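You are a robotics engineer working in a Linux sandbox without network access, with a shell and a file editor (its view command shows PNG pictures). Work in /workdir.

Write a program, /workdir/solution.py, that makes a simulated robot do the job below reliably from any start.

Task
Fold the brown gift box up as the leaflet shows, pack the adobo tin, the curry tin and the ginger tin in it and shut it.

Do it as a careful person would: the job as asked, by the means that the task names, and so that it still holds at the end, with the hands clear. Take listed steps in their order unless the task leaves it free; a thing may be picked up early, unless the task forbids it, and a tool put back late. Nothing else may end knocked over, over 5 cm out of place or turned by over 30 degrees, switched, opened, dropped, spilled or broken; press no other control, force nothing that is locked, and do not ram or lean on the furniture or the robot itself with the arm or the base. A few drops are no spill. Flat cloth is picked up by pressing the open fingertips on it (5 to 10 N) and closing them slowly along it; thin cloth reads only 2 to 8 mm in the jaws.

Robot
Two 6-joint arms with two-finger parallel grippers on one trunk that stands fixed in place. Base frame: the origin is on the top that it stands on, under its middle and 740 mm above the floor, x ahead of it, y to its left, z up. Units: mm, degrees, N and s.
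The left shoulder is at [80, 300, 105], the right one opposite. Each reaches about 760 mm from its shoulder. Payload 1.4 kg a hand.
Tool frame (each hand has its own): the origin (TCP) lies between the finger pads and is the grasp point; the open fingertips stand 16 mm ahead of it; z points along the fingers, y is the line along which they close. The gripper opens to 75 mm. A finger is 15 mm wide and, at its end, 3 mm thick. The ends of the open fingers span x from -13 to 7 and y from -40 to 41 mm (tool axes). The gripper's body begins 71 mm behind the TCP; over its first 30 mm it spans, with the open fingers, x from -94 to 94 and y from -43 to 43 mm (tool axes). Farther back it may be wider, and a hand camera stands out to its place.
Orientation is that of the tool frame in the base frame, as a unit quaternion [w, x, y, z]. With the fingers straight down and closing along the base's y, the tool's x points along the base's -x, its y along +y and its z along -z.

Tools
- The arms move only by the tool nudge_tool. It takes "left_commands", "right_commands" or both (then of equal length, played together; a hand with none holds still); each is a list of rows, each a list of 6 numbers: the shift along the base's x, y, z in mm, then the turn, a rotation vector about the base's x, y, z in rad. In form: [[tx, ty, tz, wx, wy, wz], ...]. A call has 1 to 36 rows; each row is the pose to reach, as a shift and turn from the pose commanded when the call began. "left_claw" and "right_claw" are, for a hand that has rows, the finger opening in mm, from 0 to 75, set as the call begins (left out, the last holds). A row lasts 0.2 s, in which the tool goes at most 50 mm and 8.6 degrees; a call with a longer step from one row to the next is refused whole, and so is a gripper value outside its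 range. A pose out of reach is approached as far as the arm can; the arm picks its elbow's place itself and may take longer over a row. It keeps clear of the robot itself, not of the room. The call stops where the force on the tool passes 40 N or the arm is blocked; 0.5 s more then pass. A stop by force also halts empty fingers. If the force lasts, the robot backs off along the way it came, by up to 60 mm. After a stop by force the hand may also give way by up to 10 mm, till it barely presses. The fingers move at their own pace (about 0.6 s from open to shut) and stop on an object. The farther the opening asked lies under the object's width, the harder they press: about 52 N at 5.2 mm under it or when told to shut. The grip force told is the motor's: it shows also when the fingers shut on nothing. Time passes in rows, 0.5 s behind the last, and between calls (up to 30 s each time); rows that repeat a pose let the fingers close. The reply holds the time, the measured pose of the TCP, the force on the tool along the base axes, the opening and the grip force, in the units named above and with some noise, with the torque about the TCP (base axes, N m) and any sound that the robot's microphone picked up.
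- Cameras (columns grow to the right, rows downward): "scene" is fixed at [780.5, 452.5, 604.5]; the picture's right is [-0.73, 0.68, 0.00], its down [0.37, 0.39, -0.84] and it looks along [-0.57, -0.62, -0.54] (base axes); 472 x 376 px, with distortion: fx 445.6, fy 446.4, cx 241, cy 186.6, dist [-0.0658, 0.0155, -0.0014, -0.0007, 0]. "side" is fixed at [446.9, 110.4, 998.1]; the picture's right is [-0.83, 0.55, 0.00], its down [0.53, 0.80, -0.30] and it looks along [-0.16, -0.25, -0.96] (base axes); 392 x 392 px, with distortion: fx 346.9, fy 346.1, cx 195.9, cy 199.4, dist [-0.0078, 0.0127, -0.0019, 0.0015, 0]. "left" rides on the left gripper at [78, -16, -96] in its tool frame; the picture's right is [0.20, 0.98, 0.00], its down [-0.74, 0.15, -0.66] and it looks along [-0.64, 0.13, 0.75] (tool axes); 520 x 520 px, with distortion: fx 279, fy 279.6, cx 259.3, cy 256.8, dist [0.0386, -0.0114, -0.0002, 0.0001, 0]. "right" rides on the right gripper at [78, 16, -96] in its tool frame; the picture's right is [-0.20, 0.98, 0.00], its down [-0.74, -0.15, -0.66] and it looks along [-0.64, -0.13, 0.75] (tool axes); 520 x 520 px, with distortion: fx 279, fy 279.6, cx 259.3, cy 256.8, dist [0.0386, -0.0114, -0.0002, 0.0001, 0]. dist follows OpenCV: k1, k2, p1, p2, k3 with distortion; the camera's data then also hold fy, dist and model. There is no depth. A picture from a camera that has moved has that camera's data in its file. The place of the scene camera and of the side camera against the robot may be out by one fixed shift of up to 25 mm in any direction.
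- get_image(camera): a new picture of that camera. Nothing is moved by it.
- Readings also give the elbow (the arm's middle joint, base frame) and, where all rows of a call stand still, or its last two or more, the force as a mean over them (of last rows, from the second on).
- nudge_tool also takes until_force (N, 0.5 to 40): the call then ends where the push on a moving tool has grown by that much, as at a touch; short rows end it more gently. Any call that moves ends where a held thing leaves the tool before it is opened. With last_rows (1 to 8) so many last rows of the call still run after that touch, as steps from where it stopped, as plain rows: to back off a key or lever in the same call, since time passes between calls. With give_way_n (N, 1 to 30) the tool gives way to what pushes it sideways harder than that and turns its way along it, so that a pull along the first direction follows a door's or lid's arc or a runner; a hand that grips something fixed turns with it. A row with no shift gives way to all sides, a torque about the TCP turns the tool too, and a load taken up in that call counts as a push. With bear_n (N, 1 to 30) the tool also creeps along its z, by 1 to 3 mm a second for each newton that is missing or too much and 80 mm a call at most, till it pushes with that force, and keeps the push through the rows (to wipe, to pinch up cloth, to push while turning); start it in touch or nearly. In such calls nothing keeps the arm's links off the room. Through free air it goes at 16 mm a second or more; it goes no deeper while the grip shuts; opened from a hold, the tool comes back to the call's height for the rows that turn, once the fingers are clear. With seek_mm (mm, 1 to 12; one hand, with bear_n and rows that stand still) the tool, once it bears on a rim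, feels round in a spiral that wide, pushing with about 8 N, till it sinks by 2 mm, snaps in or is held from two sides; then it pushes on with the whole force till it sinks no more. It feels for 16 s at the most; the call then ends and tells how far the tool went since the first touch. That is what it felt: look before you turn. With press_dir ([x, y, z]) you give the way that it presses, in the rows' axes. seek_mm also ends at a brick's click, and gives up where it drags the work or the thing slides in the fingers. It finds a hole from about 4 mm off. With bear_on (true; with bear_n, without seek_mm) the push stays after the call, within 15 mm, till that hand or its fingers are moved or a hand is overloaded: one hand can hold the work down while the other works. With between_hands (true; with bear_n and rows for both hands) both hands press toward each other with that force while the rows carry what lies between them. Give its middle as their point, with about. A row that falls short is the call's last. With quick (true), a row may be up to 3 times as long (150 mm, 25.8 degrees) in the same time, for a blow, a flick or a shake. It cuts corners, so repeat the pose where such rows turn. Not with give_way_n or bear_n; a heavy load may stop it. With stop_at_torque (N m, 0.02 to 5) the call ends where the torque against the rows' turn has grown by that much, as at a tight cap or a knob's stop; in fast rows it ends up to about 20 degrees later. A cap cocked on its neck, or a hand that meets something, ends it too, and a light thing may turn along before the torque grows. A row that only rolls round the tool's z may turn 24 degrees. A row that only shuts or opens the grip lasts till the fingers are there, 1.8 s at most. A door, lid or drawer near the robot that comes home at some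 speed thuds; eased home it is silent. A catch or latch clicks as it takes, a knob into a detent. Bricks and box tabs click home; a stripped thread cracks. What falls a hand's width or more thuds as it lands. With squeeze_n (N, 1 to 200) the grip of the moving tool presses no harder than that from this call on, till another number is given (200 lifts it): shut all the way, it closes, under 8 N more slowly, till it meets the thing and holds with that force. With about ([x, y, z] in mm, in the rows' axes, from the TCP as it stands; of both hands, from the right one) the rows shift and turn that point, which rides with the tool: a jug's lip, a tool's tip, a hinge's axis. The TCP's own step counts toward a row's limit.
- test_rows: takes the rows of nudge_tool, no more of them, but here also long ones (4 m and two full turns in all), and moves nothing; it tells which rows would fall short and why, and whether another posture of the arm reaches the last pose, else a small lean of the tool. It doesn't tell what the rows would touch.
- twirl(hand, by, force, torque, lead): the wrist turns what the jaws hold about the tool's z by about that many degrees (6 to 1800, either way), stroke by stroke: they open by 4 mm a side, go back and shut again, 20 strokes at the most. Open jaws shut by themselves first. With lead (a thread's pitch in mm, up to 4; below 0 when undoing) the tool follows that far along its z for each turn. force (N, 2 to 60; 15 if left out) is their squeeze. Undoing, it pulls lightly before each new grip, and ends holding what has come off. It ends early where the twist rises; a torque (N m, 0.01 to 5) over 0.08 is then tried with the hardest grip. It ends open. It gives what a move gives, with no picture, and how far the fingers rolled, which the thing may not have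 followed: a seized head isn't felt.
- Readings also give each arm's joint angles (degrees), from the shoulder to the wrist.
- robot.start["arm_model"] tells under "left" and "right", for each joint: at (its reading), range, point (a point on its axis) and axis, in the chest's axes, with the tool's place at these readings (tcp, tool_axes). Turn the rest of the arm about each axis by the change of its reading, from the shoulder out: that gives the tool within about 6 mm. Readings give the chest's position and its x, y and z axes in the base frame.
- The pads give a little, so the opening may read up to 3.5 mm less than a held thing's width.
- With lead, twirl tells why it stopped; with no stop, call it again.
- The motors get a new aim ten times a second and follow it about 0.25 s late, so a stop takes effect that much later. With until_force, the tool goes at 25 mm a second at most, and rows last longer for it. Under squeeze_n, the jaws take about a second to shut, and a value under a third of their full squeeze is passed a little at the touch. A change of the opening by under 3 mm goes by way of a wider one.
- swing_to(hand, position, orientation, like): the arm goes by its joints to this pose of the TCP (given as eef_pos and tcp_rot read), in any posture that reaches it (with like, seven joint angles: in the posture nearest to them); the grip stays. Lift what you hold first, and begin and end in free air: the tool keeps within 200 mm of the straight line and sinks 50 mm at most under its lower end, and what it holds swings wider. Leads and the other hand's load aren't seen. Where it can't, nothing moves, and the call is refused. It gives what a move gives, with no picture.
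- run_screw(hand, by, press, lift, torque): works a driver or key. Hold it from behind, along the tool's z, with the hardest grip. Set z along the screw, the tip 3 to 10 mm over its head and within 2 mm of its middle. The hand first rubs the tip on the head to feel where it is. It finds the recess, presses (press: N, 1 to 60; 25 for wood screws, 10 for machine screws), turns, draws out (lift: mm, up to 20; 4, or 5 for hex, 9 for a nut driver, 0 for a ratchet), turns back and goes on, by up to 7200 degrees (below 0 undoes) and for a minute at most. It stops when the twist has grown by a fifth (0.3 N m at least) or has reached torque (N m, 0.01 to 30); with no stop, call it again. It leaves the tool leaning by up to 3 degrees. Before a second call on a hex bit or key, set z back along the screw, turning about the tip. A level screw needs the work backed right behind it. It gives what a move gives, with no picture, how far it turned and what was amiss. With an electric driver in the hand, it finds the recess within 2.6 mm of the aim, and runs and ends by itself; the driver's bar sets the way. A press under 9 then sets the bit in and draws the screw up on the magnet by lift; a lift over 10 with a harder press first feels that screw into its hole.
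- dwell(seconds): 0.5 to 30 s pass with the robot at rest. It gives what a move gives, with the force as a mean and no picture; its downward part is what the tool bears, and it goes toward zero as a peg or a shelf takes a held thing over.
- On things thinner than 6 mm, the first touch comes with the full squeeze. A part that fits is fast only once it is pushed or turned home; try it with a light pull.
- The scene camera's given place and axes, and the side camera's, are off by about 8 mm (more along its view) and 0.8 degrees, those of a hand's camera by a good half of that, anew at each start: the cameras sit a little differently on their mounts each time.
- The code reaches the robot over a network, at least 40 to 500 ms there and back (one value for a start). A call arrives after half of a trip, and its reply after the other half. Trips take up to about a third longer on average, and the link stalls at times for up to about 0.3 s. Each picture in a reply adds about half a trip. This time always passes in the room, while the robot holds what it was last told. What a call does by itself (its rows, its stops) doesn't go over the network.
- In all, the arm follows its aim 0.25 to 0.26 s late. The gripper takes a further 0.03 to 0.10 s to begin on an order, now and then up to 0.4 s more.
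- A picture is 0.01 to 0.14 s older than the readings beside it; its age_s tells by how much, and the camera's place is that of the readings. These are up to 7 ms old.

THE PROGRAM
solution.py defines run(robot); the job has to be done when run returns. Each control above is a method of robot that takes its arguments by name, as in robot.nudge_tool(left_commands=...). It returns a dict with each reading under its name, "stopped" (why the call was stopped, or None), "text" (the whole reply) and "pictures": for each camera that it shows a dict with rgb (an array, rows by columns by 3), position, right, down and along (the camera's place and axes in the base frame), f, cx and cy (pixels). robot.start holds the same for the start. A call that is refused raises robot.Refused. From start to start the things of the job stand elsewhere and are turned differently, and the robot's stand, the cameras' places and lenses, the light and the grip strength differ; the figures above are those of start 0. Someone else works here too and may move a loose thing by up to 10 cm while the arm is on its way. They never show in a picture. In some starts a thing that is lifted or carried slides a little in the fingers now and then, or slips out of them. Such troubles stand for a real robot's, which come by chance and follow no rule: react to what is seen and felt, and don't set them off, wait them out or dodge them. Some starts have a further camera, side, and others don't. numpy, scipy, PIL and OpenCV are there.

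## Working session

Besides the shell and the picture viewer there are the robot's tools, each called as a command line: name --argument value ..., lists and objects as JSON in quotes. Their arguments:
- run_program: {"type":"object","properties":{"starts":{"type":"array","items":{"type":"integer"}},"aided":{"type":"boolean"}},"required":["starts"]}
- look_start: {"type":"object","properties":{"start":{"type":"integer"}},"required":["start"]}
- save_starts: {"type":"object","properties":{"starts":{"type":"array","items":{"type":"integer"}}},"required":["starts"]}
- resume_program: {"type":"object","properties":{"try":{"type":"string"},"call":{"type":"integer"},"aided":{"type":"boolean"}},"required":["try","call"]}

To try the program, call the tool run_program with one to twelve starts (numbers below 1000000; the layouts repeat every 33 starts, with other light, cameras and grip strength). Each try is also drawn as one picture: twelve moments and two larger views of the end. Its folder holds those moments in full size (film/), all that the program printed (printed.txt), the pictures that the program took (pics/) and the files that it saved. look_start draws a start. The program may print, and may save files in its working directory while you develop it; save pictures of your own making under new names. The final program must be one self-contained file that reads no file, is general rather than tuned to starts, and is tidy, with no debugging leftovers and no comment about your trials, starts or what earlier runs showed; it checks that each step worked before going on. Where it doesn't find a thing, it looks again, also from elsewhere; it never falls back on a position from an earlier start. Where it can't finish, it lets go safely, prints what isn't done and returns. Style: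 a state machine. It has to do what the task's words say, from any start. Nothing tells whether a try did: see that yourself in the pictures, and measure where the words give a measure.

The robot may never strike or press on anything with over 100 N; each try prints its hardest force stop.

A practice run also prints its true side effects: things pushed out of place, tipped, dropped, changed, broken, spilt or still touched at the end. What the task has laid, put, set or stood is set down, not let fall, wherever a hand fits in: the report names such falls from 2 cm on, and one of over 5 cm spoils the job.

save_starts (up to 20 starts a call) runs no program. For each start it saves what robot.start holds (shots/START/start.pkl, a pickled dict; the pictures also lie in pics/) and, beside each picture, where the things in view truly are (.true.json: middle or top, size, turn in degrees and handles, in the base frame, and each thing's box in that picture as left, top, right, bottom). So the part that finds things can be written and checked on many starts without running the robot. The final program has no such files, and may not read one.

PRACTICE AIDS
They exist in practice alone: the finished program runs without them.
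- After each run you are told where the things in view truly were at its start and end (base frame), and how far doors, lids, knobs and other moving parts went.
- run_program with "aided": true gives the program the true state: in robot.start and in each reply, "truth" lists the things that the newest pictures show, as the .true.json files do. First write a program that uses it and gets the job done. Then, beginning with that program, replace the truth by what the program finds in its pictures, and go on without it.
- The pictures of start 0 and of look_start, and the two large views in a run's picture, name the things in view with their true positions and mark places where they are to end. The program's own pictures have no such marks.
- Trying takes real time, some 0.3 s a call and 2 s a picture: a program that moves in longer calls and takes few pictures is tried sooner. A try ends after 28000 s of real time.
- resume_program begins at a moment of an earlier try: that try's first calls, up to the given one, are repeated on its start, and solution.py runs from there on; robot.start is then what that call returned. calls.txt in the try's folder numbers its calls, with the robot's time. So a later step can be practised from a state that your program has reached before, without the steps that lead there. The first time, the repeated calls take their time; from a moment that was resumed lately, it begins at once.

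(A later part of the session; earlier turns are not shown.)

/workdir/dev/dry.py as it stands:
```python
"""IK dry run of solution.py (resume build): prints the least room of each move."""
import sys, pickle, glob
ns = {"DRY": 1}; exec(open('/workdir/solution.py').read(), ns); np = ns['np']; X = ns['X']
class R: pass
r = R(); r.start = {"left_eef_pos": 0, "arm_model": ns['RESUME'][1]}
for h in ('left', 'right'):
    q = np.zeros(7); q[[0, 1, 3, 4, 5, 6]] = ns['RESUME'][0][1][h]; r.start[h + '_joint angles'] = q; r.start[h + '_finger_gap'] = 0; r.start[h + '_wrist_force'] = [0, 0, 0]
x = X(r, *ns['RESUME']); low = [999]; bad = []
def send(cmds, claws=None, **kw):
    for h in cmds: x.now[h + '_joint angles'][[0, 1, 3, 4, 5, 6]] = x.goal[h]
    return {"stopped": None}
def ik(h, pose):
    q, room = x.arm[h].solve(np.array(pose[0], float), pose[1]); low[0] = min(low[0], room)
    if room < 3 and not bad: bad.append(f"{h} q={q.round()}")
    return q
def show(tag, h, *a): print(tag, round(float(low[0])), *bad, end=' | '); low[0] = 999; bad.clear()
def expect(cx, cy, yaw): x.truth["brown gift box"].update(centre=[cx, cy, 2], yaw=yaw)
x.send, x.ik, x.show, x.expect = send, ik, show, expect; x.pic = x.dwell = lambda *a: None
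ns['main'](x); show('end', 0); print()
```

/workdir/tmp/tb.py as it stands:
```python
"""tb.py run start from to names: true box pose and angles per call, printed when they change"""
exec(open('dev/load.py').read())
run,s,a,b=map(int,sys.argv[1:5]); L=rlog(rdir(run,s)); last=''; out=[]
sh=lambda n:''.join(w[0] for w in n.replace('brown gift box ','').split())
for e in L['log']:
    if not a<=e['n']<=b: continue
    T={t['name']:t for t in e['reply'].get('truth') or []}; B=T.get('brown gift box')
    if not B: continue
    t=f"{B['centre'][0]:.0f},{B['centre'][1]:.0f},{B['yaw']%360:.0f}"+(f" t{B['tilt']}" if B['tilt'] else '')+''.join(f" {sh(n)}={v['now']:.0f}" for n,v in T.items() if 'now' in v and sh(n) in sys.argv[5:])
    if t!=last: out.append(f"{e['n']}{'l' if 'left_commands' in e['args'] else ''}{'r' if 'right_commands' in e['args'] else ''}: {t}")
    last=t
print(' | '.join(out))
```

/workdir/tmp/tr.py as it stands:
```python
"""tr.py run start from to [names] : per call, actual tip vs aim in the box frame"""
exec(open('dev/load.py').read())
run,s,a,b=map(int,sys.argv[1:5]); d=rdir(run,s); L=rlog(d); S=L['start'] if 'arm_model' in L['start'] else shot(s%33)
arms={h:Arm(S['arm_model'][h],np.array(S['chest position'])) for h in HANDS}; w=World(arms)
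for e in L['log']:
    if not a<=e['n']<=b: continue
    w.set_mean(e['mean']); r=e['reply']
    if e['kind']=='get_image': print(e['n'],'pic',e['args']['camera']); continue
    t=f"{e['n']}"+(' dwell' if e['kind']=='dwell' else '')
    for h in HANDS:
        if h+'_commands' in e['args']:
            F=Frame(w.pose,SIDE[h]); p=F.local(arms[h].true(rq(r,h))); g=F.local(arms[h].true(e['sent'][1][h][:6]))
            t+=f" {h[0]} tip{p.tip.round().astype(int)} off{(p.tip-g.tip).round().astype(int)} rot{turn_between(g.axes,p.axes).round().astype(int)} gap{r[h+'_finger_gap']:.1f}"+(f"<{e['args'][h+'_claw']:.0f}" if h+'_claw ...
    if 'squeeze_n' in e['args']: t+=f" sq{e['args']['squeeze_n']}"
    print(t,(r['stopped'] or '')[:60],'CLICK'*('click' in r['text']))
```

```bash
cd /workdir && for a in "2 364 396" "1 355 385" "24 354 407" "7 0 0"; do set -- $a; [ $2 = 0 ] && continue; echo "== $1"; python3 tmp/tr.py 95 $1 $2 $3 | grep -v pic; python3 tmp/tb.py 95 $1 $2 $3 l llw rlw tf; done; for s in 7 29 31; do grep -n -E "== .*(fold_wings|press_lid|tuck|finish)|TROUBLE" runs/095_start$s/notes.txt; done
```

```text
== 2
365 l tip[-66 126 138] off[ 2  4 -8] rot[ 1  0 -1] gap70.0  
366 r tip[-69 124 146] off[-1  2 -1] rot[-1  1  0] gap69.9  
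367 l tip[-64 123 141] off[ 0  3 -7] rot[ 1  0 -1] gap2.4<0 r tip[-66 121 145] off[-2  2 -2] rot[-1  1  0] gap2.0<0  
368 l tip[-49  87 142] off[-2 -1 -7] rot[1 0 0] gap2.4 r tip[-46  86 148] off[ 1 -2 -1] rot[0 0 2] gap2.0  
369 l tip[15 64 98] off[ 3  0 -5] rot[ 1 -1 -1] gap2.4 r tip[ -3 108 103] off[ 2 -4  0] rot[0 0 2] gap2.0  
370 r tip[ -3 108 101] off[ 2 -4 -2] rot[0 0 2] gap2.0  
371 l tip[ 12  92 102] off[0 0 0] rot[-1  0 -2] gap2.4  
372 l tip[ 13  92 102] off[1 0 0] rot[0 0 0] gap2.4  
373 l tip[ 12  93 103] off[0 0 1] rot[-1  0  0] gap26.3<26 sq200  
374 l tip[ 58  94 102] off[-2  3  1] rot[-2  0 -2] gap26.3  
377 l tip[-19  79 165] off[-2  3 -5] rot[ 1  1 -1] gap26.3  
378 l tip[-19  79 166] off[-2  3 -4] rot[ 0  1 -1] gap0.0<0  
380 l tip[-19  79 165] off[-2  3 -5] rot[ 0  1 -1] gap0.0<0  
381 l tip[  8  82 142] off[ 0  6 -6] rot[ 0  1 -1] gap0.0  
382 r tip[  6 100 101] off[ 0 -1 -2] rot[-1  0  0] gap2.1  
383 r tip[  6 100 100] off[0 0 0] rot[0 0 0] gap2.1  
384 r tip[  5 100 102] off[-1  0  2] rot[0 0 0] gap26.2<26 sq200  
385 r tip[ 52 102 111] off[ 0  1 -2] rot[0 1 0] gap26.2  
386 r tip[-51 320 162] off[-53 -32  32] rot[23 13 11] gap26.2  
387 r tip[  1 353 128] off[-1  1 -2] rot[0 0 0] gap26.2  
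388 l tip[40 83 72] off[-3  7 -2] rot[ 1  1 -2] gap0.0  
389 l tip[ 23  78 132] off[ 0  2 -5] rot[ 0  1 -1] gap0.0  
392 l tip[108  25 230] off[2 5 5] rot[0 0 0] gap0.0  
393 l tip[107  26 229] off[1 6 5] rot[0 0 0] gap74.8<75  
395 r tip[-37 197  73] off[ 0  3 -2] rot[-1  0  0] gap74.9<75  
364: 324,-106,259 llw=-0 rlw=1 | 365l: 324,-106,259 llw=-0 rlw=1 l=-1 tf=-0 | 367lr: 327,-107,258 rlw=21 llw=24 l=0 tf=-1 | 368lr: 331,-97,254 rlw=91 llw=102 l=-0 tf=-14 | 369lr: 326,-120,264 t2 rlw=96 llw=99 | 371l: 329,-119,264 t3 rlw=95 llw=94 | 373l: 326,-122,263 t2 rlw=94 llw=88 | 377l: 326,-123,263 t2 rlw=94 llw=88 l=47 tf=-13 | 381l: 323,-125,265 rlw=97 llw=88 l=47 tf=-14 | 382r: 325,-127,265 rlw=90 llw=88 l=47 tf=-12 | 384r: 328,-128,268 rlw=88 llw=88 l=45 tf=-1 | 385r: 317,-129,262 llw=87 rlw=87 l=44 tf=-1 | 386r: 317,-129,262 llw=87 l=44 tf=-1 rlw=87 | 388l: 317,-130,262 llw=89 l=86 tf=-1 rlw=89 | 389l: 316,-136,263 llw=88 l=64 tf=-1 rlw=88 | 392l: 316,-136,263 tf=-1 l=64 llw=88 rlw=88 | 395r: 316,-136,263 tf=-1 rlw=88 l=64 llw=88
== 1
355 r tip[-66 121 145] off[ 2 -1 -2] rot[ 0 -1  0] gap70.0  
356 l tip[-64 120 145] off[ 0  0 -3] rot[0 0 0] gap2.0<0 r tip[-64 118 147] off[ 1 -2 -1] rot[0 0 0] gap2.2<0  
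357 l tip[-47  88 147] off[-1  0 -2] rot[0 0 1] gap2.0 r tip[-46  86 149] off[ 0 -2  0] rot[0 0 1] gap2.2  
358 l tip[17 87 99] off[ 0 -3 -4] rot[ 0 -1  1] gap2.0 r tip[ -7  84 102] off[1 1 0] rot[1 0 0] gap2.2  
359 r tip[ -7  83 100] off[ 2  0 -3] rot[1 0 1] gap2.2  
360 l tip[ 11  92 102] off[0 0 0] rot[-1  0 -1] gap2.3  
361 l tip[ 11  93 103] off[0 0 0] rot[0 0 0] gap2.0  
362 l tip[ 12  92 102] off[1 0 0] rot[0 0 0] gap26.3<26 sq200  
363 l tip[ 58  91 103] off[-1 -1  0] rot[-1  0  0] gap26.3  
366 l tip[-18  77 169] off[-3  0 -1] rot[0 1 0] gap26.3  
367 l tip[-17  76 169] off[-1  0  0] rot[0 0 0] gap26.3  
368 l tip[-15  76 169] off[1 0 0] rot[ 0 -1  0] gap0.1<0  
370 l tip[-14  76 170] off[1 0 1] rot[ 0 -1  0] gap0.1<0  
371 l tip[  2  76 143] off[-7  0 -5] rot[0 1 0] gap0.1  
372 r tip[  8  93 103] off[ 0 -3  0] rot[0 0 0] gap2.2  
373 r tip[  9  91 101] off[ 1 -1 -1] rot[0 0 0] gap2.2  
374 r tip[  8  91 102] off[ 0 -1 -1] rot[0 0 0] gap26.2<26 sq200  
375 r tip[ 55  91 114] off[ 1 -2 -1] rot[0 0 0] gap26.2  
376 r tip[ -8 339 132] off[2 0 2] rot[0 0 0] gap26.2  
377 l tip[36 78 77] off[-8  2  4] rot[ 0  2 -1] gap0.1  
378 l tip[ 24  76 137] off[0 0 0] rot[0 0 0] gap0.1  
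381 l tip[ 27 146 318] off[1 2 7] rot[-1  0  0] gap0.1  
382 l tip[ 27 147 315] off[1 3 4] rot[-1  0  0] gap75.1<75  
384 r tip[ 20 179 146] off[ 0  0 -1] rot[0 0 0] gap75.0<75  
355r: 326,-142,254 llw=-1 rlw=-1 l=-2 tf=-0 | 356lr: 330,-141,252 rlw=20 llw=23 l=-2 tf=-1 | 357lr: 330,-138,251 rlw=94 llw=99 l=-2 tf=-16 | 358lr: 338,-140,261 rlw=96 llw=97 | 359r: 338,-139,261 rlw=96 llw=97 | 360l: 338,-135,261 t1 rlw=95 llw=92 | 362l: 337,-135,261 rlw=95 llw=88 | 363l: 337,-136,261 rlw=95 llw=88 l=43 | 366l: 337,-136,261 rlw=95 llw=88 l=43 tf=-15 | 372r: 338,-136,262 rlw=90 llw=88 l=43 tf=-14 | 374r: 332,-131,269 rlw=87 llw=87 l=37 tf=-4 | 375r: 319,-123,265 llw=86 rlw=86 l=33 tf=-4 | 376r: 318,-123,265 llw=86 l=33 tf=-4 rlw=86 | 377l: 271,-127,286 llw=86 l=32 tf=-4 rlw=86 | 378l: 269,-127,287 llw=79 l=22 tf=-4 rlw=79 | 381l: 269,-127,287 tf=-4 llw=79 rlw=79 l=22 | 384r: 269,-127,287 rlw=79 tf=-4 l=22 llw=79
== 24
354 r tip[-64 122 147] off[2 0 0] rot[0 0 0] gap69.4  
355 l tip[-64 119 146] off[-1 -1 -2] rot[0 0 0] gap2.0<0 r tip[-62 119 148] off[ 1 -1  0] rot[0 0 0] gap1.8<0  
356 l tip[-46  88 147] off[ 0  0 -2] rot[0 0 1] gap2.0 r tip[-45  87 149] off[ 0 -1  0] rot[0 0 1] gap2.1  
357 l tip[ 14 105 101] off[-1 -3 -1] rot[ 1 -1  1] gap2.0 r tip[-17  68 102] off[ 1  3 -1] rot[0 0 0] gap2.1  
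358 r tip[-16  67 100] off[ 2  2 -3] rot[1 0 0] gap2.1  
359 l tip[ 10  90 102] off[-1 -2  0] rot[-1  0  0] gap2.3  
360 l tip[ 11  89 102] off[ 0 -1 -1] rot[0 0 0] gap2.3  
361 l tip[ 11  89 102] off[ 0 -1 -1] rot[0 0 0] gap25.8<26 sq200  
362 l tip[ 59  90 102] off[ 0  0 -1] rot[0 0 0] gap25.8  
365 l tip[-12  77 168] off[1 0 0] rot[0 0 0] gap25.8  
366 l tip[-12  76 169] off[1 0 1] rot[0 0 0] gap0.0<0  
368 l tip[-12  76 169] off[1 0 1] rot[0 0 0] gap0.0<0  
369 l tip[  3  76 142] off[-8  0 -3] rot[0 2 0] gap0.0  
370 r tip[ 13  92 102] off[0 1 0] rot[0 0 0] gap2.1  
371 r tip[ 12  91 102] off[0 0 0] rot[0 0 0] gap2.1  
372 r tip[ 12  91 102] off[0 0 0] rot[0 0 0] gap26.0<26 sq200  
373 r tip[ 59  93 115] off[0 1 0] rot[0 0 0] gap26.0  
374 r tip[ 25 354 130] off[-1  0  0] rot[0 0 0] gap26.0  
375 l tip[38 74 85] off[-6 -2 12] rot[-1  1  0] gap0.0  
376 l tip[ 23  76 136] off[ 0  0 -1] rot[0 0 0] gap0.0  
379 l tip[ 26 156 198] off[ 0 -2 -2] rot[0 0 0] gap0.0  
380 l tip[ 25 156 198] off[-1 -2 -2] rot[0 0 0] gap74.9<75  
382 r tip[ 81  -2 217] off[1 1 1] rot[0 0 0] gap74.8<75  
384 l tip[ -7 162 173] off[ 0 -1  0] rot[0 0 0] gap74.9<75  
390 r tip[147 -49 212] off[0 1 1] rot[0 0 0] gap74.8<75  
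392 l tip[  1 218 161] off[0 0 1] rot[0 0 0] gap74.9<75  
394 l tip[ -2  75 162] off[ 2  0 -1] rot[0 0 0] gap0.0<0  
398 l tip[ -5  74 164] off[-1 -1  1] rot[0 0 0] gap0.0<0  
399 l tip[ 17  80 129] off[-1  4 -8] rot[2 0 0] gap0.0  
400 l tip[42 76 72] off[-2  1 -1] rot[0 0 0] gap0.0  
401 l tip[ 24  75 134] off[ 0  0 -3] rot[0 0 0] gap0.0  
404 l tip[-98 172 166] off[ 0 -1  1] rot[0 0 0] gap74.9<75  
406 r tip[ 21 105 200] off[ 1 -2  0] rot[0 0 0] gap74.8<75  
354r: 337,-134,255 llw=-1 rlw=-1 l=-2 tf=-0 | 355lr: 340,-134,255 llw=22 rlw=21 l=-0 tf=-1 | 356lr: 338,-135,255 llw=97 rlw=96 l=-1 tf=-13 | 357lr: 359,-119,266 llw=96 rlw=98 | 358r: 359,-119,266 llw=96 rlw=97 | 359l: 359,-118,266 llw=91 rlw=97 | 361l: 359,-118,266 llw=88 rlw=97 | 362l: 359,-118,266 rlw=97 llw=88 l=43 | 365l: 359,-117,266 rlw=97 llw=88 l=43 tf=-12 | 370r: 359,-115,266 rlw=90 llw=88 l=43 tf=-10 | 372r: 351,-110,273 rlw=86 llw=87 l=36 tf=-1 | 373r: 351,-110,273 llw=87 l=35 rlw=86 tf=-0 | 374r: 349,-109,274 llw=87 l=35 tf=-0 rlw=86 | 375l: 325,-108,286 llw=89 l=70 tf=-0 rlw=89 | 376l: 322,-109,287 llw=88 l=48 tf=-0 rlw=88 | 379l: 322,-109,287 llw=88 tf=-0 l=48 | 382r: 322,-109,287 tf=-0 llw=88 l=48 rlw=88 | 390r: 322,-109,287 llw=88 tf=-0 l=48 rlw=88 | 392l: 322,-109,287 tf=-0 llw=88 l=48 rlw=88 | 394l: 322,-109,287 llw=88 tf=-0 l=48 rlw=88 | 399l: 315,-109,290 llw=88 l=50 tf=-0 rlw=88 | 400l: 303,-111,297 llw=89 l=88 tf=-0 rlw=89 | 401l: 303,-111,297 llw=88 l=66 tf=-0 rlw=88 | 404l: 303,-111,297 tf=-0 llw=88 l=66 rlw=88 | 406r: 303,-111,297 tf=-0 rlw=88 l=66 llw=88
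14:TROUBLE stopped in row 2 (right hand): the force on the tool passed its limit at 40 N (the readings are from after the stop); the commanded pose is now the me @ turn_round hold_front take do perform move play send
41:TROUBLE stopped in row 7 (right hand): the force on the tool passed its limit at 40 N (the readings are from after the stop); the commanded pose is now the me @ roll_side raise_side perform move play send
48:TROUBLE stopped in row 7 (right hand): the force on the tool passed its limit at 40 N (the readings are from after the stop); the commanded pose is now the me @ roll_side raise_side perform move play send
67:== 420 fold_wings
72:== 446 press_lid
74:TROUBLE the crease 'lid' stands at only 42 degrees @ press_lid confirm
78:== 474 press_lid
80:== 489 tuck
82:== 515 press_lid
84:== 529 finish
44:TROUBLE stopped in row 10 (left hand): the held thing left the tool; the commanded pose is now the measured one @ stow_tin approach travel follow follow play send
49:TROUBLE stopped in row 5 (left hand): the held thing left the tool; the commanded pose is now the measured one @ fetch_tin move play send
55:== 377 fold_wings
60:== 403 press_lid
62:TROUBLE the crease 'lid' stands at only 48 degrees @ press_lid confirm
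65:== 430 press_lid
67:== 444 tuck
69:== 470 press_lid
71:== 484 finish
45:== 335 fold_wings
50:== 361 press_lid
52:TROUBLE the crease 'lid' stands at only 27 degrees @ press_lid confirm
55:== 389 fold_wings
62:TROUBLE an arm fell short of its aim @ fold_wings take_wings approach travel follow follow play send
65:== 412 fold_wings
68:TROUBLE an arm fell short of its aim @ fold_wings take_wings approach travel follow follow play send
71:== 431 fold_wings
75:TROUBLE an arm fell short of its aim @ fold_wings take_wings approach travel follow follow play send
78:== 451 fold_wings
81:TROUBLE an arm fell short of its aim @ fold_wings take_wings approach travel follow follow play send
```

```bash
cd /workdir && cat src/c_box.py && sed -n 20,151p src/a_geometry.py
```

```text
# ---------------------------------------------------------------------------------------------------------------- box

CARD = 3.0


def mirrored(half):
    return half + [(f, -u) for f, u in half[::-1]]


def blank_panels():
    """Each panel of the flat blank: its parent, a point and the direction of its crease, and its outline (f, u)."""
    ear = [(66, 100), (126.5, 100), (125, 135), (110, 160), (66, 160)]
    wing = [(-131.5, 92), (-132, 100), (-137.5, 111), (-149.7, 125.3), (-166, 138.5), (-185, 148), (-226.5, 148), (-247.3, 94), (-247.3, 92)]
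    panels = {
        "base": (None, (0, 0), (0, 0), mirrored([(64, 103.3), (-64, 103.3)])),
        "front": ("base", (64, 0), (0, -1), mirrored([(117.5, 0.1), (120.7, 7.8), (129, 11), (129, 100), (64, 100)])),
        "back": ("base", (-64, 0), (0, 1), mirrored([(-64, 100), (-129, 100)])),
        "lid": ("back", (-129, 0), (0, 1), mirrored([(-129, 92), (-254.3, 92)])),
        "flap": ("lid", (-254.3, 0), (0, 1), mirrored([(-254.3, 87.4), (-294, 87.4), (-306, 82.5), (-312, 70)])),
    }
    for side, sign in SIDE.items():
        for name, parent, crease, outline in (
                ("front ear", "front", 100, ear),
                ("back ear", "back", 100, [(-f, u) for f, u in ear]),
                ("outer", "base", 103.3, [(65.4, 103.3), (65.4, 168.4), (-65.4, 168.4), (-65.4, 103.3)]),
                ("top", side + " outer", 168.4, [(61.2, 168.4), (61.2, 175.2), (-61.2, 175.2), (-61.2, 168.4)]),
                ("inner", side + " top", 175.2, [(60, 175.2), (60, 238), (-60, 238), (-60, 175.2)]),
                ("wing", "lid", 92, wing)):
            panels[f"{side} {name}"] = (parent, (0, sign * crease), (sign, 0), [(f, sign * u) for f, u in outline])
    return panels


PANELS = blank_panels()
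NAMES = list(PANELS)


def anticlockwise(outline):
    outline = np.array(outline, np.float32)
    return outline.astype(float)[::1 if cv2.contourArea(outline, True) > 0 else -1]


def sides_of(outline):
    """The start, end and right-hand normal of each side of a polygon."""
    ends = np.roll(outline, -1, axis=0)
    return zip(outline, ends, unit((ends - outline)[:, ::-1] * [1, -1]))


def panel_bounds():
    """Half planes (normal, offset) that enclose each panel, the same number for all."""
    hulls = [anticlockwise(cv2.convexHull(np.array(outline, np.float32))[:, 0]) for *_, outline in PANELS.values()]
    most = max(len(hull) for hull in hulls)
    return np.array([np.resize([(*normal, -normal @ start) for start, _, normal in sides_of(hull)], (most, 3)) for hull in hulls])


def rim_points(step=6):
    """Points along all outlines: (f, u), the outward normal, the panel's number and the number of the straight edge."""
    sides = [(panel, *side) for panel, (*_, outline) in enumerate(PANELS.values())
             for side in sides_of(anticlockwise(outline)) if norm(side[1] - side[0]) > step]
    rows = np.array([(*(start + (end - start) * share), *normal, panel, edge)
                     for edge, (panel, start, end, normal) in enumerate(sides)
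                     for count in [int(norm(end - start) / step)] for share in (np.arange(count) + 0.5) / count])
    return rows[:, :2], rows[:, 2:4], rows[:, 4].astype(int), rows[:, 5].astype(int)


def lineage(name):
    return {name} | lineage(PANELS[name][0]) if name else set()


BOUNDS = panel_bounds()
RIM, RIM_NORMAL, RIM_PANEL, RIM_EDGE = rim_points()
PIVOTS = np.array([(*pivot, CARD / 2) for _, pivot, _, _ in PANELS.values()])
CREASES = np.array([(*direction, 0) for _, _, direction, _ in PANELS.values()], float)
MOVED_BY = np.array([[crease in lineage(name) for crease in NAMES] for name in NAMES])


class Box:
    """The box's panels in space, for a pose (x, y, yaw, z, tilt about x, tilt about y) and the crease angles."""

    def __init__(self, pose, angles):
        self.centre = np.array([pose[0], pose[1], pose[3]])
        turns, shifts = [turn([pose[4], pose[5], 0]) @ Frame(pose[:3]).axes], [self.centre]
        for name, own, pivot in list(zip(NAMES, turn(CREASES * angles[:, None]), PIVOTS))[1:]:
            parent = NAMES.index(PANELS[name][0])
            turns.append(turns[parent] @ own)
            shifts.append(turns[parent] @ (pivot - own @ pivot) + shifts[parent])
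        self.turns, self.shifts = np.array(turns), np.array(shifts)

    def points(self, panels, flat):
        """Where points of the flat blank, each on one of these panels, are now."""
        return np.einsum("nij,nj->ni", self.turns[panels], flat) + self.shifts[panels]

    def rim(self, outward=0):
        return self.points(RIM_PANEL, np.c_[RIM + outward * RIM_NORMAL, np.zeros(len(RIM))])

    def local(self, points):
        """The points in each panel's coordinates, with heights from the middle of the card: (panel, point, 3)."""
        return (np.reshape(points, (1, -1, 3)) - self.shifts[:, None]) @ self.turns - CARD / 2 * UP

    @staticmethod
    def outside(local):
        return (local[..., :2] @ np.swapaxes(BOUNDS[..., :2], 1, 2) + BOUNDS[:, None, :, 2]).max(-1)

    def gap_to(self, balls):
        local = self.local(balls.centres)
        away = np.hypot(np.maximum(self.outside(local), 0), local[..., 2]).min(0) - CARD / 2
        return (away.reshape(balls.centres.shape[:-1]) - balls.radii).min(-1)

    def hits(self, eye, points, margin=0.0):
        """How far behind each point the line of sight through it meets each panel; infinite where it misses."""
        start, ends = self.local(eye), self.local(points)
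        share = start[..., 2] / (start[..., 2] - ends[..., 2] + 1e-9)
        met = (share > 0) & (self.outside(start + (ends - start) * share[..., None]) < margin)
        return np.where(met, (share - 1) * norm(points - eye), np.inf)

    def motions(self, panels, points):
        """How the points move for a unit change of each pose value and crease angle: (point, value, 3)."""
        every = np.arange(len(NAMES))
        axes = np.vstack([UP, AHEAD, ALONG, np.einsum("nij,nj->ni", self.turns, CREASES)])
        pivots = np.vstack([np.tile(self.centre, (3, 1)), self.points(every, PIVOTS)])
        moved = np.c_[np.ones((len(points), 3)), MOVED_BY[panels]]
        swings = np.radians(np.cross(axes, points[:, None] - pivots)) * moved[..., None]
        shifts = np.tile(np.eye(3), (len(points), 1, 1))
        return np.concatenate([shifts[:, :2], swings[:, :1], shifts[:, 2:], swings[:, 1:]], axis=1)
OTHER = {"left": "right", "right": "left"}
AHEAD, ALONG, UP = np.eye(3)
TIP = np.array([0.0, 0.0, 16.0])
TCP = np.zeros(3)


class Trouble(Exception):
    """A step did not turn out as it should."""


class Stopped(Trouble):
    """The robot stopped a move, or could not finish it."""


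class Cramped(Trouble):
    """An arm cannot get to where it should."""


# ---------------------------------------------------------------------------------------------------------- geometry

def sind(degrees):
    return np.sin(np.radians(degrees))


def cosd(degrees):
    return np.cos(np.radians(degrees))


def norm(vectors):
    return np.linalg.norm(vectors, axis=-1)


def unit(vectors):
    vectors = np.asarray(vectors, float)
    return vectors / np.maximum(norm(vectors), 1e-9)[..., None]


def wrapped(degrees):
    return (degrees + 180) % 360 - 180


def turn(vector):
    """The rotation about a vector by its length in degrees."""
    return Rotation.from_rotvec(np.radians(vector)).as_matrix()


def turn_between(first, second):
    """The vector whose turn takes the first axes to the second."""
    return np.degrees(Rotation.from_matrix(second @ np.swapaxes(first, -1, -2)).as_rotvec())


def turn_about(index, degrees):
    """Rotations about a coordinate axis, one for each angle."""
    out = np.zeros(np.shape(degrees) + (3, 3))
    a, b = (index + 1) % 3, (index + 2) % 3
    out[..., index, index] = 1
    out[..., a, a] = out[..., b, b] = cosd(degrees)
    out[..., b, a] = sind(degrees)
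    out[..., a, b] = -out[..., b, a]
    return out


def tool_axes(fingers, camera):
    """The tool's orientation with its fingers along one direction and its camera side toward another."""
    z = unit(fingers)
    x = unit(camera - z * np.dot(camera, z))
    return np.column_stack([x, np.cross(z, x), z])


class Aim(NamedTuple):
    """A pose of the tool, with the force and the moment that it is to put on its fingertips' surroundings."""
    place: np.ndarray
    axes: np.ndarray
    force: np.ndarray = np.zeros(3)
    moment: np.ndarray = np.zeros(3)

    @staticmethod
    def of(point, fingers, camera, force=(0, 0, 0), moment=(0, 0, 0), held=TIP):
        """The aim that brings the tool's point `held` to `point`, where the force acts."""
        axes, force = tool_axes(fingers, np.asarray(camera, float)), np.asarray(force, float)
        return Aim(point - axes @ held, axes, force, np.cross(axes @ (held - TIP), force) / 1000 + moment)

    @property
    def tip(self):
        return self.place + self.axes @ TIP

    def shifted(self, offset):
        return self._replace(place=self.place + offset)

    def backed(self, mm):
        return self.shifted(-self.axes[:, 2] * mm)

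    def pushing(self, force=(0, 0, 0), moment=(0, 0, 0)):
        return self._replace(force=np.asarray(force, float), moment=np.asarray(moment, float))

    def turned(self, rotation, pivot):
        return self._replace(place=pivot + rotation @ (self.place - pivot), axes=rotation @ self.axes)

    def toward(self, other, share):
        place, force, moment = (a + (b - a) * share for a, b in
                                ((self.place, other.place), (self.force, other.force), (self.moment, other.moment)))
        return Aim(place, turn(turn_between(self.axes, other.axes) * share) @ self.axes, force, moment)


class Frame:
    """Coordinates (f, u, z) on the box's base: f toward its front wall, u toward one of its sides, z up.

    A pose is (x, y, yaw); an array of poses gives as many frames.  The frame of side -1 is the mirror image of that of
    side +1, so one set of aims serves both hands.
    """

    def __init__(self, pose, side=1):
        self.pose = np.array(pose, float)
        self.side = side
        self.origin = self.pose * [1, 1, 0]
        self.axes = turn_about(2, self.pose[..., 2] - 90) * [1, side, 1]

    def point(self, local):
        return self.origin + self.axes @ np.asarray(local, float)

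    def points(self, local):
        return self.origin[..., None, :] + local @ np.swapaxes(self.axes, -1, -2)

    def inside(self, points):
        return (points - self.origin) @ self.axes

    def place(self, aim):
        return Aim(self.point(aim.place), self.axes @ aim.axes * [1, self.side, 1], self.axes @ aim.force,
                   self.side * self.axes @ aim.moment)

    def local(self, aim):
        return Aim(self.inside(aim.place), self.axes.T @ aim.axes * [1, self.side, 1])
```

```bash
cd /workdir && cat src/b_arm.py && cat tmp/st.py && cat tmp/dry.py && cat dev/rs.py && cat dev/b.sh
```

```text
# --------------------------------------------------------------------------------------------------------------- arms

class Arm:
    """Closed-form kinematics of one arm, as it is read and as it truly stands.

    The errors are: joint offsets (6), the foot's shift (3) and lean (2), the tool's shift (3), sag under gravity (4).
    """
    JOINTS = [0, 1, 3, 4, 5, 6]
    STRAIGHT = np.array([0, 0, 90, 0, 90, 0.0])
    TOOL = np.array([[0, 0, 1], [0, 1, 0], [-1, 0, 0.0]])
    ERRORS = 18
    LEANS = np.array([unit(np.subtract(way, 1)) * angle for angle in (2, 4, 7, 10, 14) for way in np.ndindex(3, 3, 3)])

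    def __init__(self, model, chest):
        at = np.array(model["at"], float)[self.JOINTS]
        self.limits = np.array(model["range"], float)[self.JOINTS]
        points = np.vstack([np.array(model["point"], float)[self.JOINTS], model["tcp"]]) + chest
        axes = unit(np.array(model["axis"], float)[self.JOINTS])
        for i in range(6):
            step = turn(axes[i] * (self.STRAIGHT[i] - at[i]))
            points[i:] = (points[i:] - points[i]) @ step.T + points[i]
            axes[i:] = axes[i:] @ step.T
        self.sign = np.sign(axes[range(6), [2, 1, 1, 1, 2, 0]])
        self.foot = points[0] * [1, 1, 0]
        flat = (points - self.foot) * [1, 0, 1]
        wrist = np.array([flat[4, 0], 0, flat[5, 2]])
        self.shoulder = flat[1]
        self.links = np.array([flat[2] - flat[1], flat[3] - flat[2], wrist - flat[3], flat[6] - wrist])
        self.planar = self.links[:3, 0] + 1j * self.links[:3, 2]
        self.error = np.zeros(self.ERRORS)

    def loads(self, joints):
        """The torque of gravity on each joint, as a share of a usual one."""
        angles = (joints - self.STRAIGHT) * self.sign
        pitch = np.cumsum(angles[..., 1:4], axis=-1)
        upper, fore, last = np.moveaxis((self.planar * np.exp(-1j * np.radians(pitch))).real, -1, 0)
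        hand = 1.1 * last + 90 * cosd(pitch[..., 2]) * cosd(angles[..., 4])
        sideways = -sind(pitch[..., 2]) * sind(angles[..., 4])
        none = np.zeros_like(hand)
        return np.stack([none, (2.6 * upper + 1.6 * fore + hand) / 900, (1.6 * fore + hand) / 500, hand / 150, sideways, none], -1) * self.sign

    def offsets(self, joints, error):
        return error[:6] + self.loads(joints) * np.r_[0, error[14:18], 0]

    def chain(self, joints, error=None):
        """The tool's place and axes, and the shoulder, elbow, forearm's end, wrist and wrist motor, at these readings."""
        error = self.error if error is None else error
        angles = (joints + self.offsets(joints, error) - self.STRAIGHT) * self.sign
        frame = turn_about(0, error[9]) @ turn_about(1, error[10]) @ turn_about(2, angles[..., 0])
        points = [self.foot + error[6:9] + frame @ self.shoulder]
        for i in range(3):
            frame = frame @ turn_about(1, angles[..., i + 1])
            points.append(points[-1] + frame @ self.links[i])
        points.append(points[3] + 55 * frame[..., 2])
        frame = frame @ turn_about(2, angles[..., 4]) @ turn_about(0, angles[..., 5])
        axes = frame @ self.TOOL
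        return points[3] + frame @ self.links[3] + axes @ error[11:14], axes, np.stack(points, -2)

    def true(self, joints, error=None):
        return Aim(*self.chain(joints, error)[:2])

    def read(self, joints):
        return self.true(joints, np.zeros(self.ERRORS))

    def solve(self, aim):
        """The joint readings that truly give this pose, and the room in degrees that they leave to the limits."""
        error = self.error
        lean = turn_about(0, error[9]) @ turn_about(1, error[10])
        wrist = (aim.place - aim.axes @ (error[11:14] + self.TOOL.T @ self.links[3]) - self.foot - error[6:9]) @ lean
        yaw = np.degrees(np.arctan2(wrist[..., 1], wrist[..., 0]))
        frame = turn_about(2, -yaw) @ lean.T @ aim.axes @ self.TOOL.T
        side = np.arcsin(np.clip(frame[..., 1, 0], -1, 1))
        pitch = np.arctan2(-frame[..., 2, 0], frame[..., 0, 0])
        pitch = np.where(pitch < -2, pitch + 2 * np.pi, pitch)
        roll = np.arctan2(-frame[..., 1, 2], frame[..., 1, 1])
        upper, fore, last = self.planar
        span = (np.hypot(wrist[..., 0], wrist[..., 1]) - self.shoulder[0] + 1j * (wrist[..., 2] - self.shoulder[2])
                - last * np.exp(-1j * pitch))
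        cosine = (abs(span) ** 2 - abs(upper) ** 2 - abs(fore) ** 2) / (2 * abs(upper) * abs(fore))
        elbow = np.arccos(np.clip(cosine, -1, 1)) + np.angle(fore / upper)
        lift = -np.angle(span / (upper + fore * np.exp(-1j * elbow)))
        angles = np.degrees(np.stack([np.radians(yaw), lift, elbow, pitch - lift - elbow, side, roll], -1))
        joints = angles * self.sign + self.STRAIGHT
        joints = joints - self.offsets(joints - error[:6], error)
        room = np.minimum(joints - self.limits[:, 0], self.limits[:, 1] - joints).min(-1)
        return joints, np.minimum(room, 200 * (0.97 - cosine))

    def reach(self, aim):
        """The joint readings for an aim; the tool leans about its fingertips by as little as the joints' limits need."""
        joints, room = self.solve(aim)
        if room > 2.5:
            return joints
        axes = turn(self.LEANS) @ aim.axes
        joints, room = self.solve(Aim(aim.tip - axes @ TIP, axes))
        best = (10 * np.minimum(room, 2.5) - norm(self.LEANS)).argmax()
        if room[best] < 1.5:
            raise Cramped(f"the place {aim.place.round()} is out of reach")
        return joints[best]


class Balls(NamedTuple):
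    """A shape made of spheres."""
    centres: np.ndarray
    radii: np.ndarray

    def part(self, which):
        return Balls(self.centres[..., which, :], self.radii[which])

    def joined(self, *others):
        return Balls(*(np.concatenate(parts) for parts in zip(self, *others)))

    def gap_to(self, other):
        """The least distance between the surfaces of two shapes."""
        between = norm(self.centres[..., :, None, :] - other.centres[..., None, :, :])
        return (between - self.radii[:, None] - other.radii).min((-1, -2))


# Spheres as (x, y, z, radius) in the tool's frame; a finger's y counts from its pad.
FINGER = np.array([(-1, 1, 11, 6), (-6, 2, 0, 11), (-3, 4, -17, 11), (-21, 4, -19, 11), (-4, 9, -37, 15), (-35, 9, -38, 15),
                   (-5, 13, -55, 17), (-38, 13, -55, 17), (-72, 13, -56, 17)], float)
PALM = np.array([(x, y, -76, 21) for x in (-79, -44, -8) for y in (-26, 26)] + [(-44, y, -70, 15) for y in (-52, 52)]
                + [(-44, 0, z, 32) for z in (-110, -145, -180)], float)
STALK = np.array([(0, 0, -116, 12), (25, 5, -112, 10), (50, 10, -106, 10), (81, 16, -101, 19)], float)
FINGERS = slice(0, 2 * len(FINGER))
GRIPPER = slice(0, FINGERS.stop + len(PALM))
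HAND = slice(0, GRIPPER.stop + len(STALK))
MOVING = slice(0, HAND.stop + 8)
FOREARM = slice(HAND.stop + 2, MOVING.stop)
STAND = slice(MOVING.stop, None)
# The trunk's pole and foot, and the plates under the arms.
FIXED = np.array([*((0, 0, z, 22) for z in range(100, 700, 32)), (0, 0, 10, 52), (0, 0, 50, 52),
                  *((68, side * y, 40, 34) for side in (-1, 1) for y in range(220, 381, 40))], float)
TRUNK = Balls(FIXED[:, :3], FIXED[:, 3])


def trunk_clearance(whole):
    """The room between an arm and the space that the robot keeps free round its trunk and its own foot."""
    return np.min([whole.part(MOVING).gap_to(TRUNK) - 12, whole.part(FOREARM).gap_to(TRUNK) - 22,
                   whole.part(HAND).gap_to(whole.part(STAND)) - 5], axis=0)


def arm_balls(arm, hand, joints, gap):
    """The arm at these joint readings as spheres, from the fingers to the foot."""
    place, axes, points = arm.chain(joints)
    finger = FINGER + [0, gap / 2, 0, 0]
    tool = np.vstack([finger, finger * [1, -1, 1, 1], PALM, STALK * [1, SIDE[hand], 1, 1]])
    shoulder, elbow, forearm, wrist, motor = np.moveaxis(points, -2, 0)
    quarters = (0.25, 0.5, 0.75)
    links = [(wrist, 40), (motor, 38), (forearm, 42), *((forearm + (elbow - forearm) * t, 38) for t in quarters), (elbow, 52),
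             *((elbow + (shoulder - elbow) * t, 40) for t in quarters), (shoulder, 48),
             (np.broadcast_to(arm.foot + 25 * UP, shoulder.shape), 48)]
    centres = place[..., None, :] + tool[:, :3] @ np.swapaxes(axes, -1, -2)
    return Balls(np.concatenate([centres, np.stack([p for p, _ in links], -2)], -2), np.r_[tool[:, 3], [r for _, r in links]])
exec(open('dev/load.py').read()); exec(open('dev/fake.py').read())
def setup(s):
    S=shot(s); job=Job(Fake(S)); w=job.world; T=truth(s); b=T['brown gift box']
    w.expect_pose(np.r_[b['centre'][:2],b['yaw']],15,0.02)
    for c in job.fixed+list(HANDS): w.correct(job.views[c])
    job.tins={n:np.array(T[n]['centre']) for n in TINS}; P=np.array(list(job.tins.values())); a=unit(P[0]-P[2])
    job.board=Frame((*P[1,:2],np.degrees(np.arctan2(a[1],a[0])))); job.calibrated=list(HANDS)
    if (w.pose[1]+P[1,1])/2>270: job.near,job.far=job.far,job.near
    job.edge=TableEdge.find([w.orient(v) for v in job.views.values()],w.box())
    return job
if __name__=='__main__':
    out={}
    for s in range(33):
        j=setup(s); out[s]=j.edge and (tuple(j.edge.outward),j.edge.distance); print(s,j.edge and (round(np.degrees(np.arctan2(*j.edge.outward[1::-1]))),round(j.edge.distance)),end='; ')
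    pickle.dump(out,open('tmp/edge.pkl','wb'))
__name__='x'; exec(open('tmp/st.py').read())
import traceback
Worker.check_grip=lambda *a,**k:None
Job.locate=lambda self,*h,**k:[self.world.expect_angles(k.get("creases") or {},3)]+[self.inspect(x,self.world.at["pose"]) for x in h]
_st=Job.sink_tabs
def _s(self,hand):
    try: _st(self,hand)
    except Trouble as e:
        if "click" not in str(e): raise
Job.sink_tabs=_s
Worker.look=lambda *a:1
Body.pose=lambda self,hand:self.aim(hand).pushing()
Job.spot_tin=lambda self,views,name,centre,reach: centre
_sn=Worker.station
def _n(self,*a,**k):
    out=_sn(self,*a,**k); ROOMS.append(f"{sys._getframe(1).f_code.co_name[:4]}{out[1]:.0f}"+(str(out[0].round().astype(int)) if os.environ.get('V') else '')); return out
Worker.station=_n
_re=Arm.reach
def _r(self,aim):
    q=_re(self,aim); LEAN[j.state]=max(LEAN.get(j.state,0),int(norm(turn_between(self.true(q).axes,aim.axes)))); return q
Arm.reach=_r
for s in map(int,sys.argv[1:]):
    j=setup(s); j.camera_side=SIDE[j.near]; j.state='drag_to_edge'; t=time.time(); ROOMS=[]; LEAN={}
    try:
        for h in HANDS: j.park(h)
        while j.state: j.state=getattr(j,j.state)()
        out='ok'
    except Trouble as e: out=f"{j.state} {e} {[f.name for f in traceback.extract_tb(e.__traceback__)[2:6]]}"
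    print(s,out,' '.join(r for r in ROOMS if r[:4] not in('turn','ear_') and (os.environ.get('V') or int(r[4:])<12)),{k:v for k,v in LEAN.items() if v>2})
"""rs.py RUN START CALL STATE [STOP_STATE] [extra.py ...] : build solution.py that goes on at any call of a try"""
exec(open('/workdir/dev/load.py').read()); exec(open('/workdir/dev/debug.py').read())
import subprocess
run_,s,call,state=int(sys.argv[1]),int(sys.argv[2]),int(sys.argv[3]),sys.argv[4]
rest=sys.argv[5:]; extra=[a for a in rest if a.endswith('.py')]; stop=[a for a in rest if not a.endswith('.py')]
d=rdir(run_,s); snaps={int(os.path.basename(f).split('_')[1]):f for f in sorted(glob.glob(d+'/snap_*.pkl'),key=os.path.getmtime)}
n=max(k for k in snaps if k<=call); rec=Recorder.__new__(Recorder); job=loaded(open(snaps[n],'rb').read(),rec)
if n<call:
    log=[e for e in rlog(d)['log'] if e['n']<=call]
    job.body.sent,job.body.goal,job.body.lead=log[-1]['sent']; job.world.set_mean(log[-1]['mean'].copy())
    pics=[e for e in log if e['kind']=='get_image']
    if pics: job.world.covariance=pics[-1]['cov'].astype(float)
    job.body.reply=dict([e for e in log if e['kind']!='get_image'][-1]['reply'],pictures=0)
else: job.body.reply=dict(job.body.reply,pictures=0)
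job.state,job.calls=state,call
open('/workdir/tmp/snap.py','w').write(f"SNAP = {base64.b85encode(dumped(job)).decode()!r}\nSTOP_AT = {stop[0] if stop else None!r}\n")
subprocess.run(['/workdir/dev/b.sh','/workdir/tmp/snap.py',*extra]); print(os.path.basename(d),call,os.path.getsize('/workdir/solution.py'))
#!/bin/bash
# b.sh [extra files]: development build
cd /workdir; cat src/*.py dev/debug.py "$@" > solution.py; python3 -c "exec(open('solution.py').read())"
```

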